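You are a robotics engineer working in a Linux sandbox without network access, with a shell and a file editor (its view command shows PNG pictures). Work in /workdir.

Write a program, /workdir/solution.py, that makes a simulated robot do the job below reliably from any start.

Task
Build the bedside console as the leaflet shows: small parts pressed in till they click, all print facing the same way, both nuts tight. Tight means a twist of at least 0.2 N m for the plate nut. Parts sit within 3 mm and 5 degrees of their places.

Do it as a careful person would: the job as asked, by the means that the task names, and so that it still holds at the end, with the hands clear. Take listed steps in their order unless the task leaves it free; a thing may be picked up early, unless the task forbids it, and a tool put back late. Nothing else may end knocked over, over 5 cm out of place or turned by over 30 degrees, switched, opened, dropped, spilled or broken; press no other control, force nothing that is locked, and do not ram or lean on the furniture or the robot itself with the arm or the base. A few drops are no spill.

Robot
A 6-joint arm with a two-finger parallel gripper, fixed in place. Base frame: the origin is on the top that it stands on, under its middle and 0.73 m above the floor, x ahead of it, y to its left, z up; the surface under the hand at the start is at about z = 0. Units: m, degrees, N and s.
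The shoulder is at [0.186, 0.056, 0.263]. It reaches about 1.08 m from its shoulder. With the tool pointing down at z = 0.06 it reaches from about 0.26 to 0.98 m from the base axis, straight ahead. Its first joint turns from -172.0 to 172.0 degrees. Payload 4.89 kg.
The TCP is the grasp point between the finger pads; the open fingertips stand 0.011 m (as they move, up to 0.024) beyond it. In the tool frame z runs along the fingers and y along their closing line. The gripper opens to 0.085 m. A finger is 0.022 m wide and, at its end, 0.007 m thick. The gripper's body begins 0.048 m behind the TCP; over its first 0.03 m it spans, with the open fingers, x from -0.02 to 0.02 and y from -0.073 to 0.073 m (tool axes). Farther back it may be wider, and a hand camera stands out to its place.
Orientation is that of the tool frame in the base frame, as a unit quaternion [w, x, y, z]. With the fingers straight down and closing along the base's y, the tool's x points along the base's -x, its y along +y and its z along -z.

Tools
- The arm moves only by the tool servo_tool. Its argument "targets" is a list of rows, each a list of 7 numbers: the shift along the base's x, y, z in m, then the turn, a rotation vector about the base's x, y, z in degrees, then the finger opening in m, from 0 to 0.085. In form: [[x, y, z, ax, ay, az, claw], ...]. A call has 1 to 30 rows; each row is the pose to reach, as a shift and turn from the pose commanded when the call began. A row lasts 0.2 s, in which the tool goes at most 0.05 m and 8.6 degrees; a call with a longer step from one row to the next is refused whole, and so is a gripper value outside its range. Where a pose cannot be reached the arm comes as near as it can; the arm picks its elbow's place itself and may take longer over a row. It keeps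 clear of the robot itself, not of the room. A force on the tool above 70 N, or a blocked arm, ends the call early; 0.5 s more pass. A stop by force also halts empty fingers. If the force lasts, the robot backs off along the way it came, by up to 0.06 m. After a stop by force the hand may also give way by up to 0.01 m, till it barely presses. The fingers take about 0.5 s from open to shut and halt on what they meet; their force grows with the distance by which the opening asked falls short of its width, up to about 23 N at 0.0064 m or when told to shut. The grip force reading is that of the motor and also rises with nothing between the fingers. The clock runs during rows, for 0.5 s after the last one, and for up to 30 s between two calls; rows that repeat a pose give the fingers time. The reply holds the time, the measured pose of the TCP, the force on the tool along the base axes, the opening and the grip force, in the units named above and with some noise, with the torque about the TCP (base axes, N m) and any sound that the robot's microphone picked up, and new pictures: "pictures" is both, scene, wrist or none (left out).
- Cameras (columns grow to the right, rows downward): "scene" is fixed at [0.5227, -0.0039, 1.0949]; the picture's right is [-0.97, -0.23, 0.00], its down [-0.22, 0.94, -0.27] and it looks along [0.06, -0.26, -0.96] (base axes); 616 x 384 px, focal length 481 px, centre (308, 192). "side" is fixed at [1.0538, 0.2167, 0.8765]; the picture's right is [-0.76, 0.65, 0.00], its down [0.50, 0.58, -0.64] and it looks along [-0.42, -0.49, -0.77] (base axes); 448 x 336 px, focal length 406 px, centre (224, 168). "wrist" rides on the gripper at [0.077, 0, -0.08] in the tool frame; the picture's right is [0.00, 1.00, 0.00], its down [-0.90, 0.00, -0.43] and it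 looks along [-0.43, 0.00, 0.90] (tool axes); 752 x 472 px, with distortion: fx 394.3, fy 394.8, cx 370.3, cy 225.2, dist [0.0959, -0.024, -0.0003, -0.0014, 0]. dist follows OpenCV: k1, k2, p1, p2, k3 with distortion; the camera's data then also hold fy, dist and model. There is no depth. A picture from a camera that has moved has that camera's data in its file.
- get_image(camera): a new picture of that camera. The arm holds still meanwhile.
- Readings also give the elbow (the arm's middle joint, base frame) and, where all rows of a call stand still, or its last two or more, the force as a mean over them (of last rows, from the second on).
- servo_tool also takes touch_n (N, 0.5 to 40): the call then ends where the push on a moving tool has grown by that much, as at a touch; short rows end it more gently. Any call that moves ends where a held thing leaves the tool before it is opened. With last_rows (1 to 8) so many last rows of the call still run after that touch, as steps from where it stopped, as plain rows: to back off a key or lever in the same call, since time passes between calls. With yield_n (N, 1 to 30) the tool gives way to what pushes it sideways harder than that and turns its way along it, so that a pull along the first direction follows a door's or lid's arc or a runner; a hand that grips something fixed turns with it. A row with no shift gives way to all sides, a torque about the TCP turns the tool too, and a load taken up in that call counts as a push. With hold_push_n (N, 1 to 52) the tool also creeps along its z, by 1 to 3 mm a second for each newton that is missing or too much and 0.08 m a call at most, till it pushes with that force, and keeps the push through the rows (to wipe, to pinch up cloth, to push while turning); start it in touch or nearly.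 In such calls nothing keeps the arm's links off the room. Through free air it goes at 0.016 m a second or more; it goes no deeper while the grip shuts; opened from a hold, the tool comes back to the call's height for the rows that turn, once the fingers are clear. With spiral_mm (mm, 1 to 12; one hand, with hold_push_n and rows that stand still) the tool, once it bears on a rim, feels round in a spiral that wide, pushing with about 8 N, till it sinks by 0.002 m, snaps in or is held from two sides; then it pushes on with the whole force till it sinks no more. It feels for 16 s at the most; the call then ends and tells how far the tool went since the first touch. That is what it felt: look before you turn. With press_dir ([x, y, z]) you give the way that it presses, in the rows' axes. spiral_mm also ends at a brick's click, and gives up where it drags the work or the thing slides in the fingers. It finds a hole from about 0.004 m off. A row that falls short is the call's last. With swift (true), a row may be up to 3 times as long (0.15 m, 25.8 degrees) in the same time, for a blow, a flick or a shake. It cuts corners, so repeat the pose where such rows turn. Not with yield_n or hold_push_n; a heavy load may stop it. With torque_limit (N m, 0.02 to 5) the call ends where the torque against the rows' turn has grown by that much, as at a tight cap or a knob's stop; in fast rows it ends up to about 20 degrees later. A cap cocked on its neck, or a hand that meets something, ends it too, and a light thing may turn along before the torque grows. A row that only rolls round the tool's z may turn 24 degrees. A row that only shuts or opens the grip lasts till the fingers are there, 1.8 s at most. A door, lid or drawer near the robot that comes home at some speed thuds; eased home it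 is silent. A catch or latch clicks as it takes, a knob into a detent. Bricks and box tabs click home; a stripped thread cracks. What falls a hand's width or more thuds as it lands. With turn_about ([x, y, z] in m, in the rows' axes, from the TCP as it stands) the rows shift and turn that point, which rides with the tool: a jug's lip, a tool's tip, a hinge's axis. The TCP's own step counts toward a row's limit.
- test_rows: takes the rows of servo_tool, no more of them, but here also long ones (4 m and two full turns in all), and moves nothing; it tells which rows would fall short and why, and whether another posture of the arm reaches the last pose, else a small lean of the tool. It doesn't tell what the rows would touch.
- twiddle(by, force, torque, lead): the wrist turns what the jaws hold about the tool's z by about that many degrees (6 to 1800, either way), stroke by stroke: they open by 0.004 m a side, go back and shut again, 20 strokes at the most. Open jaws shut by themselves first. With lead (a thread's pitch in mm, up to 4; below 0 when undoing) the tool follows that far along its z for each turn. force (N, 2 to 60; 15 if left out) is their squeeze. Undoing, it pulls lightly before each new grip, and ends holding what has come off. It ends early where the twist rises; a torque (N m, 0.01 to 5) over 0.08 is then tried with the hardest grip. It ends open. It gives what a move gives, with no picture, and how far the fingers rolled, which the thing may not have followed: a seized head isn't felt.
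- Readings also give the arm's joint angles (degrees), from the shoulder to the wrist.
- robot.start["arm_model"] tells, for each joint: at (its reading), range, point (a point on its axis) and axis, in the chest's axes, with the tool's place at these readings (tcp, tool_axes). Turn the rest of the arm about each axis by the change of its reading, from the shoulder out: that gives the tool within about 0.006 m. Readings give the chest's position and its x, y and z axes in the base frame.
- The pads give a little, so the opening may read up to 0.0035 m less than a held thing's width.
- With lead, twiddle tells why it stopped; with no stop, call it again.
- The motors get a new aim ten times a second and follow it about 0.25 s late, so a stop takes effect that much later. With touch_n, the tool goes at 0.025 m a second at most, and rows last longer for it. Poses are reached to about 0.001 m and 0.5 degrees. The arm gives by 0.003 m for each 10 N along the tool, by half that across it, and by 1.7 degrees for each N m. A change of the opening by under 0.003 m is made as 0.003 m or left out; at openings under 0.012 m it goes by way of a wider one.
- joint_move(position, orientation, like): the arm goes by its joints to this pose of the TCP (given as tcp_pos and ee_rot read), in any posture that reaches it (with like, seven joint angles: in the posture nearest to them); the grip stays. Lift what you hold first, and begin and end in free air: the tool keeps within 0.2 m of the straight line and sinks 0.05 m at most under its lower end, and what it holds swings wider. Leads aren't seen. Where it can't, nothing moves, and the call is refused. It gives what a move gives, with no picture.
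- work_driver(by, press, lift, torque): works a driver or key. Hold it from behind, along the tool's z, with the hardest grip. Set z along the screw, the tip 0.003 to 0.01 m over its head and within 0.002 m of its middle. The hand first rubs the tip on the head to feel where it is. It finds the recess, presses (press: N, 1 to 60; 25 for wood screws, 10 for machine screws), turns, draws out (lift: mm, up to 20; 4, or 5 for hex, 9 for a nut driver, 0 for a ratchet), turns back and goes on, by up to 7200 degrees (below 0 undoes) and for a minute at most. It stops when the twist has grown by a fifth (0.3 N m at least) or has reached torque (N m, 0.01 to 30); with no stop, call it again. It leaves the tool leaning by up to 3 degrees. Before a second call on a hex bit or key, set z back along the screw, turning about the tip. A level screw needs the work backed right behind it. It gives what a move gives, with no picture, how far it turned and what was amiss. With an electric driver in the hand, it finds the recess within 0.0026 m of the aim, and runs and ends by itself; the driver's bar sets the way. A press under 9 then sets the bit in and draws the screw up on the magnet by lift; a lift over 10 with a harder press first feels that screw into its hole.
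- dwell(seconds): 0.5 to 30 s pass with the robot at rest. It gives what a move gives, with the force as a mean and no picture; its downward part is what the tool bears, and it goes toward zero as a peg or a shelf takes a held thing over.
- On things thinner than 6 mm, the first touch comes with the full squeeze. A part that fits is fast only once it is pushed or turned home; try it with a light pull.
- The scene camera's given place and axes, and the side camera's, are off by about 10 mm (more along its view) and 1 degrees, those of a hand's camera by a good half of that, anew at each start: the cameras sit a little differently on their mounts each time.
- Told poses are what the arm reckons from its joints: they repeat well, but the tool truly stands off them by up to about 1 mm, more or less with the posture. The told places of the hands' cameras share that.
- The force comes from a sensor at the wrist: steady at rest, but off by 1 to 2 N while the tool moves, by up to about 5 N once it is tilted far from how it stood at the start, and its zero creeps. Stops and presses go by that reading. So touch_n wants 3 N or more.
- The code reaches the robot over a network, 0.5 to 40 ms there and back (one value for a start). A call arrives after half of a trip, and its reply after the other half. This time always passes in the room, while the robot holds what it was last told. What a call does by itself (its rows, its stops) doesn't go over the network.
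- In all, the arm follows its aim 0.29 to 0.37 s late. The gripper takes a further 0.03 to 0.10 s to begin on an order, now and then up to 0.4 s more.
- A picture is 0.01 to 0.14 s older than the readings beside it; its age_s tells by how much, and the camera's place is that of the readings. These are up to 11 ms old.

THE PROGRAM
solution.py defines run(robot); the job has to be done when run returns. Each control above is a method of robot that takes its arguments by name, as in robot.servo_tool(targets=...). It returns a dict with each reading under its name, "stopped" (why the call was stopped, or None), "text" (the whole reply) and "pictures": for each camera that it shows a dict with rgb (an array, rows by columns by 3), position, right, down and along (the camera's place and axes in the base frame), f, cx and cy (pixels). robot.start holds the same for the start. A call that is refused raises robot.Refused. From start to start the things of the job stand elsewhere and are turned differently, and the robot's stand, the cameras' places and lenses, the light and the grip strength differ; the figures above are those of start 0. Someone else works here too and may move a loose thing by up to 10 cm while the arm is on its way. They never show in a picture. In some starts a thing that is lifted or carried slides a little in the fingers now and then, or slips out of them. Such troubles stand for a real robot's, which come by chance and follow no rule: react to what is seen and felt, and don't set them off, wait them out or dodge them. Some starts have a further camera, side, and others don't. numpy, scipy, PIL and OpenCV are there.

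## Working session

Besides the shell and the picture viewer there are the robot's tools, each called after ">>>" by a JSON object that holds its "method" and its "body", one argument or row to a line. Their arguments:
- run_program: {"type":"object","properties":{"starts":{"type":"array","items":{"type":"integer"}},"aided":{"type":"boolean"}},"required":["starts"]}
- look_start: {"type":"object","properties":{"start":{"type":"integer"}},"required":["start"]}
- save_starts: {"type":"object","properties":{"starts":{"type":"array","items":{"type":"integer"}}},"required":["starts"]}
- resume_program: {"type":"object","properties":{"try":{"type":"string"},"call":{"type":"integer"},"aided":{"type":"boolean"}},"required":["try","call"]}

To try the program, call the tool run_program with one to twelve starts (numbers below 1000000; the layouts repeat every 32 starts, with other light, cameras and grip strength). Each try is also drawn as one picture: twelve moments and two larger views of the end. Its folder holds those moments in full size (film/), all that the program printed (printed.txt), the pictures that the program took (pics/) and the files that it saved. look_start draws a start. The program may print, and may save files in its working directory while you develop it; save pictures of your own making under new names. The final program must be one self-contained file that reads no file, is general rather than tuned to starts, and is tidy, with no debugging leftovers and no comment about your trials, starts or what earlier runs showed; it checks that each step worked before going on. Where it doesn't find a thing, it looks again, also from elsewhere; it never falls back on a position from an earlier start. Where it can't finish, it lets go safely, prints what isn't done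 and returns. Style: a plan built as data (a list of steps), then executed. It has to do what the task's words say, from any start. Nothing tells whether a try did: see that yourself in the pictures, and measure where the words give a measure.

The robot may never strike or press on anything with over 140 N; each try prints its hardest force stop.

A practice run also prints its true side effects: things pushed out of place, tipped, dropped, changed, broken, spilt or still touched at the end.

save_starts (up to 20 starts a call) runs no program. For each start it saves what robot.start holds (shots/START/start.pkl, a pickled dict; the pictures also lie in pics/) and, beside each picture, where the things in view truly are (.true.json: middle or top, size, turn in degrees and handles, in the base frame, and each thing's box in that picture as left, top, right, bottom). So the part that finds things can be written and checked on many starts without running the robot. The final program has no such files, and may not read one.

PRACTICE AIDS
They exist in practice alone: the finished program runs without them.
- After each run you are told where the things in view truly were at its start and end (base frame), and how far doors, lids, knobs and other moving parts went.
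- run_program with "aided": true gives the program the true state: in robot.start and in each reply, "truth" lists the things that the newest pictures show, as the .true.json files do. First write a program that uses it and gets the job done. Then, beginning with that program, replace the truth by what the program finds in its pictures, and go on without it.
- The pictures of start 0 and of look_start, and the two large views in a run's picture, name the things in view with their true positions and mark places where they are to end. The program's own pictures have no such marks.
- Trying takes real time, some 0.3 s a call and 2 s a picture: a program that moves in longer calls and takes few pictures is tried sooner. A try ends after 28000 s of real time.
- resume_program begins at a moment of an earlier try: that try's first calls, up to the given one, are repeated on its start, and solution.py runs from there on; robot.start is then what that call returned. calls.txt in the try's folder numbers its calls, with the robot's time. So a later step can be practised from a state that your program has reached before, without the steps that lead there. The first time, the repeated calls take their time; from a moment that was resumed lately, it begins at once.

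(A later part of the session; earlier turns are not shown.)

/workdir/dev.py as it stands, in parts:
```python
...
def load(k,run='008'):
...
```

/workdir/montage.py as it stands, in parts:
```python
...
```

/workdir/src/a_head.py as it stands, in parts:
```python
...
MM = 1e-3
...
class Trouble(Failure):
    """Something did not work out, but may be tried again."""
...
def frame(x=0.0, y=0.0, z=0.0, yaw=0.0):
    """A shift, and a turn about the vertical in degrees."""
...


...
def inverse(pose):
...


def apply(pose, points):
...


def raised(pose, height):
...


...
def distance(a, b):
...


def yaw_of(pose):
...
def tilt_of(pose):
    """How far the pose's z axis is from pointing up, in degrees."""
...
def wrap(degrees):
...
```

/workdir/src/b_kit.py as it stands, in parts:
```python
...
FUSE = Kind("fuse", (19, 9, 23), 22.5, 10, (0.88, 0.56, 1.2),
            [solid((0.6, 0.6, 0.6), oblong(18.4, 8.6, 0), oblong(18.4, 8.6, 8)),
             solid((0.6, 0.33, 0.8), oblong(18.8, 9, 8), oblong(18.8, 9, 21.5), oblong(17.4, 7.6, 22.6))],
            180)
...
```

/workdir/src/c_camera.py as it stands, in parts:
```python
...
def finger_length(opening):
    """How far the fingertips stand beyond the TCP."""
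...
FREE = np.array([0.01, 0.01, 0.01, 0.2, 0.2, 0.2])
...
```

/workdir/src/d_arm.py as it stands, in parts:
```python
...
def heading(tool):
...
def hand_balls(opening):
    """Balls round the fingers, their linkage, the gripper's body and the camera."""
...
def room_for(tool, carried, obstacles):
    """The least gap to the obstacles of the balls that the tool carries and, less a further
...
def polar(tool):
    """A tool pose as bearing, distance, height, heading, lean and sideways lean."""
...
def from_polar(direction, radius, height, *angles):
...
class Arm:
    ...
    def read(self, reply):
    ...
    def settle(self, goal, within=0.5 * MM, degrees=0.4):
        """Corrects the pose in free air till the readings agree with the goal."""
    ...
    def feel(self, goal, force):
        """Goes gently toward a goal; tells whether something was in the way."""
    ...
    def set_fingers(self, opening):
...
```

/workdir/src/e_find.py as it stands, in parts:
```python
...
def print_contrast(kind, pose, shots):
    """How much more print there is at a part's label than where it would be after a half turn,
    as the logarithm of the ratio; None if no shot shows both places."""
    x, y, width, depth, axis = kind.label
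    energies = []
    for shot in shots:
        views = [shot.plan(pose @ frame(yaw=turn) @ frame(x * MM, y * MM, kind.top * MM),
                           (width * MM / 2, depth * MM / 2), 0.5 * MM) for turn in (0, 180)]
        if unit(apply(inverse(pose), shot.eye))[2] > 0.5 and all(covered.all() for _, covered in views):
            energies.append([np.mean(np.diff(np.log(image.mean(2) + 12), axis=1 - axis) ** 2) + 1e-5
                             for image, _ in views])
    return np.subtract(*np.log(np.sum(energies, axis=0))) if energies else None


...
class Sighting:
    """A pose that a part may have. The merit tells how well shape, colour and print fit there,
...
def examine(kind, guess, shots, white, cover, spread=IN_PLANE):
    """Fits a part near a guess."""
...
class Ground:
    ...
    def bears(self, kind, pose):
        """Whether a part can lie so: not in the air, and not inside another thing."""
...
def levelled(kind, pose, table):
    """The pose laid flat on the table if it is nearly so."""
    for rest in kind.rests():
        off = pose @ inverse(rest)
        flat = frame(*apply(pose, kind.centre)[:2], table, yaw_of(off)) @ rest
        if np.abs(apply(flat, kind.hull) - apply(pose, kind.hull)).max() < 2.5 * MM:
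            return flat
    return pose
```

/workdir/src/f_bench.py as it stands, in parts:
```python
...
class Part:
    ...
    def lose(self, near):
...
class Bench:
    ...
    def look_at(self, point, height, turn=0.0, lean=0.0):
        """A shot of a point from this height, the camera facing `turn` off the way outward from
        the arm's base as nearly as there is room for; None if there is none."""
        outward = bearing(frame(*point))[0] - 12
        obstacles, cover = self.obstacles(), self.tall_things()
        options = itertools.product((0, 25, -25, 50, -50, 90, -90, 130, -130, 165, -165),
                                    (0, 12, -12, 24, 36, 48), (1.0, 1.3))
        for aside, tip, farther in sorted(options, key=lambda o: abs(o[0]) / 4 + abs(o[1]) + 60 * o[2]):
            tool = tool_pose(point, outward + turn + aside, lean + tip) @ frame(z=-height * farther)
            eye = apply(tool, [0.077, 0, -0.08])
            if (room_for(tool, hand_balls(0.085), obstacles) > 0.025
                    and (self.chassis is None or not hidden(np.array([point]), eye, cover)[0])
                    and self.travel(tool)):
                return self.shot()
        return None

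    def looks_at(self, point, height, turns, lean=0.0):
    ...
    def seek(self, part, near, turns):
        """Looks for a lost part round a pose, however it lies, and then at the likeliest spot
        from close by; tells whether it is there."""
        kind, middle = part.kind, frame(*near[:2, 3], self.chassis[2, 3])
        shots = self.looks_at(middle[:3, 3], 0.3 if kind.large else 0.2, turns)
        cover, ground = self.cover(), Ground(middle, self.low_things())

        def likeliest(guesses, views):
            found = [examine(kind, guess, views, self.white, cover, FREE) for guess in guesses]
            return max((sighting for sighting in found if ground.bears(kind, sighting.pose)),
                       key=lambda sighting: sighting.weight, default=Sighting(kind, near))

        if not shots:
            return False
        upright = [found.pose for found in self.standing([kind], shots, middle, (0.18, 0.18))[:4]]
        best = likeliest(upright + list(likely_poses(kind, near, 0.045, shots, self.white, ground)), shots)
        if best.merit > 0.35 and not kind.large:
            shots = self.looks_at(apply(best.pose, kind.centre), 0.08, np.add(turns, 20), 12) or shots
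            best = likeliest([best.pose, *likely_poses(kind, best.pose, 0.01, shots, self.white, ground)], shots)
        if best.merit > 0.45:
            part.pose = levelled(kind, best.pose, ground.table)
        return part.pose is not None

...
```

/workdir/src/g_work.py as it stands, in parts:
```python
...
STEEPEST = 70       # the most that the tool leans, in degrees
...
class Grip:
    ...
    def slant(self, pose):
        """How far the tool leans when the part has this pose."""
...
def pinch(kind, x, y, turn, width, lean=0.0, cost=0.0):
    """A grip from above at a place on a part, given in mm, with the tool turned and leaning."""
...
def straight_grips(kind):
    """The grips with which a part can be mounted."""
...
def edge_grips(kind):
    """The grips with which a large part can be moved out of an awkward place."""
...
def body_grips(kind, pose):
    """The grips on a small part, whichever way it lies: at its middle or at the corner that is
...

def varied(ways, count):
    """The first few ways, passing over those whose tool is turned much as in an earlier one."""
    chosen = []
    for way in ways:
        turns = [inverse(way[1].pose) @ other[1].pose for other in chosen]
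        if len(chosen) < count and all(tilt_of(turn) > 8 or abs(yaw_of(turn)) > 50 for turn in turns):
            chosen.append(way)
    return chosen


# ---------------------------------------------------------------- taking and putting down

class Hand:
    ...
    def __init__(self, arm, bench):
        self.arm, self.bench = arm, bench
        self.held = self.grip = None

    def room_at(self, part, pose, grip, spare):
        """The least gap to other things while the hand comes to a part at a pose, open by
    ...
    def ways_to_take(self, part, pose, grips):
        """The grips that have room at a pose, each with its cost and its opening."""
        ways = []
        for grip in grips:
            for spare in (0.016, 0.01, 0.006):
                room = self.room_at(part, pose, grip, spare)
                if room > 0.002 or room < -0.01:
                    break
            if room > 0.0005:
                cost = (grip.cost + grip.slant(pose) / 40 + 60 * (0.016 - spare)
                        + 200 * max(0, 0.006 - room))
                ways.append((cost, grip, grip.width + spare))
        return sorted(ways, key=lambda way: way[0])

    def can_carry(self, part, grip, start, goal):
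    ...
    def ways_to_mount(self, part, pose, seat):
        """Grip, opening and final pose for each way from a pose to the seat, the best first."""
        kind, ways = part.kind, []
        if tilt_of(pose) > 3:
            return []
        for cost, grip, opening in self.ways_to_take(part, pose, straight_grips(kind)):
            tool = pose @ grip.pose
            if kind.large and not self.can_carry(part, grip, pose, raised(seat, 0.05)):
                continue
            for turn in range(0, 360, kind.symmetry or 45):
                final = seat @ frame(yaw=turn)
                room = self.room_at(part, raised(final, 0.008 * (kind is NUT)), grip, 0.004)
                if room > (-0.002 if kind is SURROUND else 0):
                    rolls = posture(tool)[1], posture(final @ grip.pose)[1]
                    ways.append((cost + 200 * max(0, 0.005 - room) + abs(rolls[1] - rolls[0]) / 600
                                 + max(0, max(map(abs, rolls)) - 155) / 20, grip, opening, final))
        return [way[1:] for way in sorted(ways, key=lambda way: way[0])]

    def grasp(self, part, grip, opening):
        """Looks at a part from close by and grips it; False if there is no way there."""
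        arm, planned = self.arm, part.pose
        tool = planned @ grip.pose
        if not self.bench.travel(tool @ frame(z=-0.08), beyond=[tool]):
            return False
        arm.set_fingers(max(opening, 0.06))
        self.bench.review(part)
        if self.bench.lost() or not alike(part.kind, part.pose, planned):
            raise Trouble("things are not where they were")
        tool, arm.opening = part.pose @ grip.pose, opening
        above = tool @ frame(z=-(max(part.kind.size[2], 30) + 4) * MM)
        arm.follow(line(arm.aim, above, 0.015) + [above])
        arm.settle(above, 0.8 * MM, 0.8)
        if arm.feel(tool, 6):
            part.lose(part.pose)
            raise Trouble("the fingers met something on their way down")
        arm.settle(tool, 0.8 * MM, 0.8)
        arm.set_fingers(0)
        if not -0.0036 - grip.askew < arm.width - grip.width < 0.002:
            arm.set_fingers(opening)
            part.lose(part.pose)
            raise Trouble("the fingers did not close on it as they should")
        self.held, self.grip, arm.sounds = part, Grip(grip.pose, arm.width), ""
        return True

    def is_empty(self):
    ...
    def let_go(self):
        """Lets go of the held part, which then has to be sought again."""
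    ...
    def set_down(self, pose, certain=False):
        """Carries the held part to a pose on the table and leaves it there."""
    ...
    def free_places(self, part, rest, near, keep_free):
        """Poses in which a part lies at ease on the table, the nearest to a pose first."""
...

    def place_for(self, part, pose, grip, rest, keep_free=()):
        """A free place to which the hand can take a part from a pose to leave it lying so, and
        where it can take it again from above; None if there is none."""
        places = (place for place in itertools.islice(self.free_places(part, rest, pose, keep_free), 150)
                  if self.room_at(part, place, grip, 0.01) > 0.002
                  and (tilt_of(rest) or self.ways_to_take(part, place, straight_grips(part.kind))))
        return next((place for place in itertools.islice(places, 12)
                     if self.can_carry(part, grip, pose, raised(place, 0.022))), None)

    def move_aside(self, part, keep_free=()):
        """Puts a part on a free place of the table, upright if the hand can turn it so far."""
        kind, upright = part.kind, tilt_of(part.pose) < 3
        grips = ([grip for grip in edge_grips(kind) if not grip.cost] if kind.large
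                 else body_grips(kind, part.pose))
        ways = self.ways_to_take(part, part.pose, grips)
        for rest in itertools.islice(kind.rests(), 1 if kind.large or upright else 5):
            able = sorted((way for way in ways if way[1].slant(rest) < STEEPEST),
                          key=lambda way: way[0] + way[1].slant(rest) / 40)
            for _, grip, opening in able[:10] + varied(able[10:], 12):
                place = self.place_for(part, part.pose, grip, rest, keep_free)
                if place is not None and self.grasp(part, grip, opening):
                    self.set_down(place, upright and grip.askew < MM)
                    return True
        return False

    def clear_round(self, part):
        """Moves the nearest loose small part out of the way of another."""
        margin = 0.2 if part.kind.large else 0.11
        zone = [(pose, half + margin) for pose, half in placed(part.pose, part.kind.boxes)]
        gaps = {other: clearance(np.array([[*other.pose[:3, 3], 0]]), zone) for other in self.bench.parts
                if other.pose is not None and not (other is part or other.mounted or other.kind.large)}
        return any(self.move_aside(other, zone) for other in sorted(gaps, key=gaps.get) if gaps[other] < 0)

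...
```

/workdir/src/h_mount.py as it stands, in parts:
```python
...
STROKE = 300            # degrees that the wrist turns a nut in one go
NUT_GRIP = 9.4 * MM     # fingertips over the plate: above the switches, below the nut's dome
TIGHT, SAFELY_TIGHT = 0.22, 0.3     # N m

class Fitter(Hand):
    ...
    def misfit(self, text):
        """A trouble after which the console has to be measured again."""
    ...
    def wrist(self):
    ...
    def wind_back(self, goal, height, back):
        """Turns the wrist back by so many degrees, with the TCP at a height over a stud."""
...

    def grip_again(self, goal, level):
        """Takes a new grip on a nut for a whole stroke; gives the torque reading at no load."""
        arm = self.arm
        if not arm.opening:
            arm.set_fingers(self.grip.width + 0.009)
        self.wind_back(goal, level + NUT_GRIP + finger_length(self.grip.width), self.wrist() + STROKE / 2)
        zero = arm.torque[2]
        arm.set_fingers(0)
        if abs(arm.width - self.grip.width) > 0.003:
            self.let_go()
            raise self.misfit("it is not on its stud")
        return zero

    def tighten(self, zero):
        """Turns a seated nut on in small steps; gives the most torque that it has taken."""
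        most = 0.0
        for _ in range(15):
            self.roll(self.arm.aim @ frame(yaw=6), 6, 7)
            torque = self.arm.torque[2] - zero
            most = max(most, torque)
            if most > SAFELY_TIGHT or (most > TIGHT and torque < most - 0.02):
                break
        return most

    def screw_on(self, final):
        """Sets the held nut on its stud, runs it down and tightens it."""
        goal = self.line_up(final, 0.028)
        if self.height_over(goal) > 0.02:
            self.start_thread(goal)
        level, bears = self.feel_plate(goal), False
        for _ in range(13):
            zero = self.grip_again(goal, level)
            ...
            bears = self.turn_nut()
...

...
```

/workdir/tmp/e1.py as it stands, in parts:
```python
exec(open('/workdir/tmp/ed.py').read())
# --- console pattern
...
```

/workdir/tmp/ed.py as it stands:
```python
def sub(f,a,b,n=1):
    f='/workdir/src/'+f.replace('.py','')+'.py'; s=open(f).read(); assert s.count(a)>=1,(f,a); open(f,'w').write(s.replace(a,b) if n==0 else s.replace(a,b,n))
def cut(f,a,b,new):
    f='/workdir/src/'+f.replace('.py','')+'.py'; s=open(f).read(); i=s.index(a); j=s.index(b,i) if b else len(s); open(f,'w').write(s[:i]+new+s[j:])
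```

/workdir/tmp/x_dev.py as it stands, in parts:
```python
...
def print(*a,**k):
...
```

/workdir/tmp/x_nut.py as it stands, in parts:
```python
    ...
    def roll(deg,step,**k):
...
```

```bash
cd /workdir && python3 - <<'E'
exec(open('tmp/ed.py').read())
# close looks that show the sides, and the choice among like poses
cut('f_bench','        def likeliest(guesses, views):','        if not shots:','''        def likeliest(guesses, views):
            found = [examine(kind, guess, views, self.white, cover, FREE) for guess in guesses]
            found = [sighting for sighting in found if ground.bears(kind, sighting.pose)]
            most = max((sighting.weight for sighting in found), default=0)
            return max((sighting for sighting in found if sighting.weight > 0.75 * most),
                       key=lambda sighting: sighting.merit, default=Sighting(kind, near))

''')
sub('f_bench',"shots = self.looks_at(apply(best.pose, kind.centre), 0.08, np.add(turns, 20), 12) or shots",
  "shots = self.looks_at(apply(best.pose, kind.centre), 0.09, (-135, -45, 45, 135), 25) or shots")
sub('f_bench',"(0, 12, -12, 24, 36, 48), (1.0, 1.3))","(0, 12, -12, 24, -24, 36, 48), (1.0, 1.3))")
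sub('e_find',"[2] > 0.5 and all(covered","[2] > 0.45 and all(covered")
sub('e_find','''    """The pose laid flat on the table if it is nearly so."""
''','''    """The pose laid flat on the table if it is nearly so."""
    if not kind.symmetry:
        pose = pose @ frame(yaw=np.degrees(np.arctan2(pose[2, 1], pose[2, 0])))
''')
# grips
cut('g_work','def varied(ways, count):','# ---------------------------------------------------------------- taking','''def next_grips(kind, rest):
    """The grips with which a part that lies so can be mounted, or else stood up."""
    if not tilt_of(rest):
        return straight_grips(kind)
    return [grip for grip in body_grips(kind, rest)
            if not grip.cost and abs(grip.slant(np.eye(4)) - 45) < 1]


def turned_alike(a, b):
    """Whether two poses of the tool put the fingers in much the same way."""
    turn = inverse(a) @ b
    return tilt_of(turn) < 8 and abs(wrap(2 * yaw_of(turn))) < 70


def varied(ways, count):
    """The first few ways, passing over those that are much like two earlier ones."""
    chosen = []
    for way in ways:
        if len(chosen) < count and sum(turned_alike(way[1].pose, other[1].pose) for other in chosen) < 3:
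            chosen.append(way)
    return chosen


''')
sub('g_work',"much like two earlier ones","much like several earlier ones")
sub('g_work',"        self.held = self.grip = None\n","        self.held = self.grip = None\n        self.misses = []    # the tool's poses in grips that have failed\n")
sub('g_work',"""                cost = (grip.cost + grip.slant(pose) / 40 + 60 * (0.016 - spare)
                        + 200 * max(0, 0.006 - room))
""","""                tool = pose @ grip.pose
                misses = sum(distance(tool, miss) < 0.02 and turned_alike(tool, miss) for miss in self.misses)
                cost = (grip.cost + grip.slant(pose) / 40 + 60 * (0.016 - spare)
                        + 200 * max(0, 0.006 - room) + misses)
""")
cut('g_work',"        if arm.feel(tool, 6):","        self.held, self.grip, arm.sounds",'''        if arm.feel(tool, 6):
            raise self.missed(part, tool, "the fingers met something on their way down")
        arm.settle(tool, 0.8 * MM, 0.8)
        arm.set_fingers(0)
        if not -0.0036 - grip.askew < arm.width - grip.width < 0.002:
            arm.set_fingers(opening)
            raise self.missed(part, tool, "the fingers did not close on it as they should")
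''')
sub('g_work','''    def grasp(self, part, grip, opening):''','''    def missed(self, part, tool, text):
        """A trouble after which the part has to be sought again and another grip is preferred."""
        self.misses.append(tool)
        part.lose(part.pose)
        return Trouble(text)

    def grasp(self, part, grip, opening):''')
cut('g_work','    def place_for(','    def clear_round','''    def place_for(self, part, pose, grip, rest, keep_free=()):
        """A free place to which the hand can take a part from a pose to leave it lying so, and
        where there is room for the next grip; None if there is none."""
        if room_for(from_polar(0, 0.6, 0, -heading(rest @ grip.pose), 180, 0) @ rest @ grip.pose,
                    hand_balls(round(grip.width + 0.01, 3)), []) < 0.002:
            return None
        grips = next_grips(part.kind, rest)
        places = (place for place in itertools.islice(self.free_places(part, rest, pose, keep_free), 400)
                  if self.room_at(part, place, grip, 0.01) > 0.002
                  and any(self.room_at(part, place, later, 0.01) > 0.004 for later in grips))
        return next((place for place in itertools.islice(places, 12)
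                     if self.can_carry(part, grip, pose, raised(place, 0.022))), None)

    def move_aside(self, part, keep_free=()):
        """Puts a part on a free place of the table, upright if the hand can turn it so far."""
        kind, upright = part.kind, tilt_of(part.pose) < 3
        grips = ([grip for grip in edge_grips(kind) if not grip.cost] if kind.large
                 else body_grips(kind, part.pose))
        ways = self.ways_to_take(part, part.pose, grips)
        for rests in [list(kind.rests())[:1]] + [list(kind.rests())[1:5]] * (not (kind.large or upright)):
            able = [(cost + grip.slant(rest) / 40 + max(grip.slant(rest) - 45, 0) / 10, grip, opening, rest)
                    for cost, grip, opening in ways for rest in rests if grip.slant(rest) < STEEPEST]
            for _, grip, opening, rest in varied(sorted(able, key=lambda way: way[0]), 30):
                place = self.place_for(part, part.pose, grip, rest, keep_free)
                if place is not None and self.grasp(part, grip, opening):
                    self.set_down(place, upright and grip.askew < MM)
                    return True
        return False

''')
# nut
cut('h_mount','    def grip_again(','    def screw_on','''    def grip_again(self, goal, level):
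        """Takes a new grip on a nut for a whole stroke, lower down if the fingers only find its
        dome; gives the torque reading at no load."""
        arm = self.arm
        for lower in (0, 0.8 * MM, 1.6 * MM):
            if not arm.opening:
                arm.set_fingers(self.grip.width + 0.009)
            self.wind_back(goal, level + NUT_GRIP - lower + finger_length(self.grip.width),
                           self.wrist() + STROKE / 2)
            zero = arm.torque[2]
            arm.set_fingers(0)
            if abs(arm.width - self.grip.width) < 0.002:
                return zero
            if self.is_empty():
                break
        self.let_go()
        raise self.misfit("it is not on its stud")

    def tighten(self, zero):
        """Turns a seated nut on in small steps, in the end with the fingers slipping over its
        facets; gives the most torque that it has taken."""
        most = 0.0
        for _ in range(24):
            self.roll(self.arm.aim @ frame(yaw=4), 4, 7)
            most = max(most, self.arm.torque[2] - zero)
            if most > SAFELY_TIGHT or self.arm.width < self.grip.width - 0.002:
                break
        return most

''')
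sub('h_mount',"TIGHT, SAFELY_TIGHT = 0.22, 0.3 ","TIGHT, SAFELY_TIGHT = 0.23, 0.3 ")
E
python3 - <<'E'
exec(open('/workdir/dev.py').read())
g=straight_grips(FUSE)[0]
for lean in (0,30):
  for turn in (0,90):
    g=pinch(FUSE,0,0,turn,9,lean); print(np.round(polar(from_polar(0, 0.6, 0, -heading(g.pose), 180, 0)@g.pose),2))
E
```

```text
[ 0.    0.6   0.03 -0.    0.    0.  ]
[ 0.    0.6   0.03 -0.    0.    0.  ]
[ 0.    0.59  0.03 -0.   30.    0.  ]
[ 0.    0.59  0.03 -0.   30.    0.  ]
```

```bash
cd /workdir && ls && ls src tmp | head -100 && wc -l src/*.py
```

```text
body.py
build.py
dev.py
fitgeo.py
lib0.py
lib1.py
mkres.py
montage.py
pics
runs
shots
solution.py
src
start0
tmp
v0.py
src:
a_head.py
b_kit.py
c_camera.py
d_arm.py
e_find.py
f_bench.py
g_work.py
h_mount.py
i_plan.py

tmp:
brief.py
brief2.py
cal0.pkl
cal_008_0.pkl
cal_008_11.pkl
cal_008_15.pkl
cal_008_2.pkl
cal_008_6.pkl
cal_008_8.pkl
chposes.pkl
e1.py
ed.py
geo.pkl
m1.png
m2.png
o1.txt
o2.txt
src_v1
stuck.pkl
t1.py
t10.py
t11.py
t12.py
t13.py
t14.py
t15.py
t16.py
t17.py
t18.py
t19.py
t2.py
t20.py
t21.py
t22.py
t23.py
t24.py
t25.py
t26.py
t27.py
t28.py
t29.py
t3.py
t30.py
t31.py
t32.py
t33.py
t34.py
t35.py
t36.py
t37.py
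t38.py
t39.py
t4.py
t40.py
t41.py
t42.py
t5.py
t6.py
t6b.py
t7.py
t8.py
t9.py
x_dev.py
x_drops.py
x_e.py
x_nut.py
x_nut2.py
x_probe.py
x_state.py
x_survey.py
x_topple.py
x_try1.py
x_try2.py
   133 src/a_head.py
   224 src/b_kit.py
   244 src/c_camera.py
   247 src/d_arm.py
   353 src/e_find.py
   293 src/f_bench.py
   375 src/g_work.py
   183 src/h_mount.py
    53 src/i_plan.py
  2105 total
```

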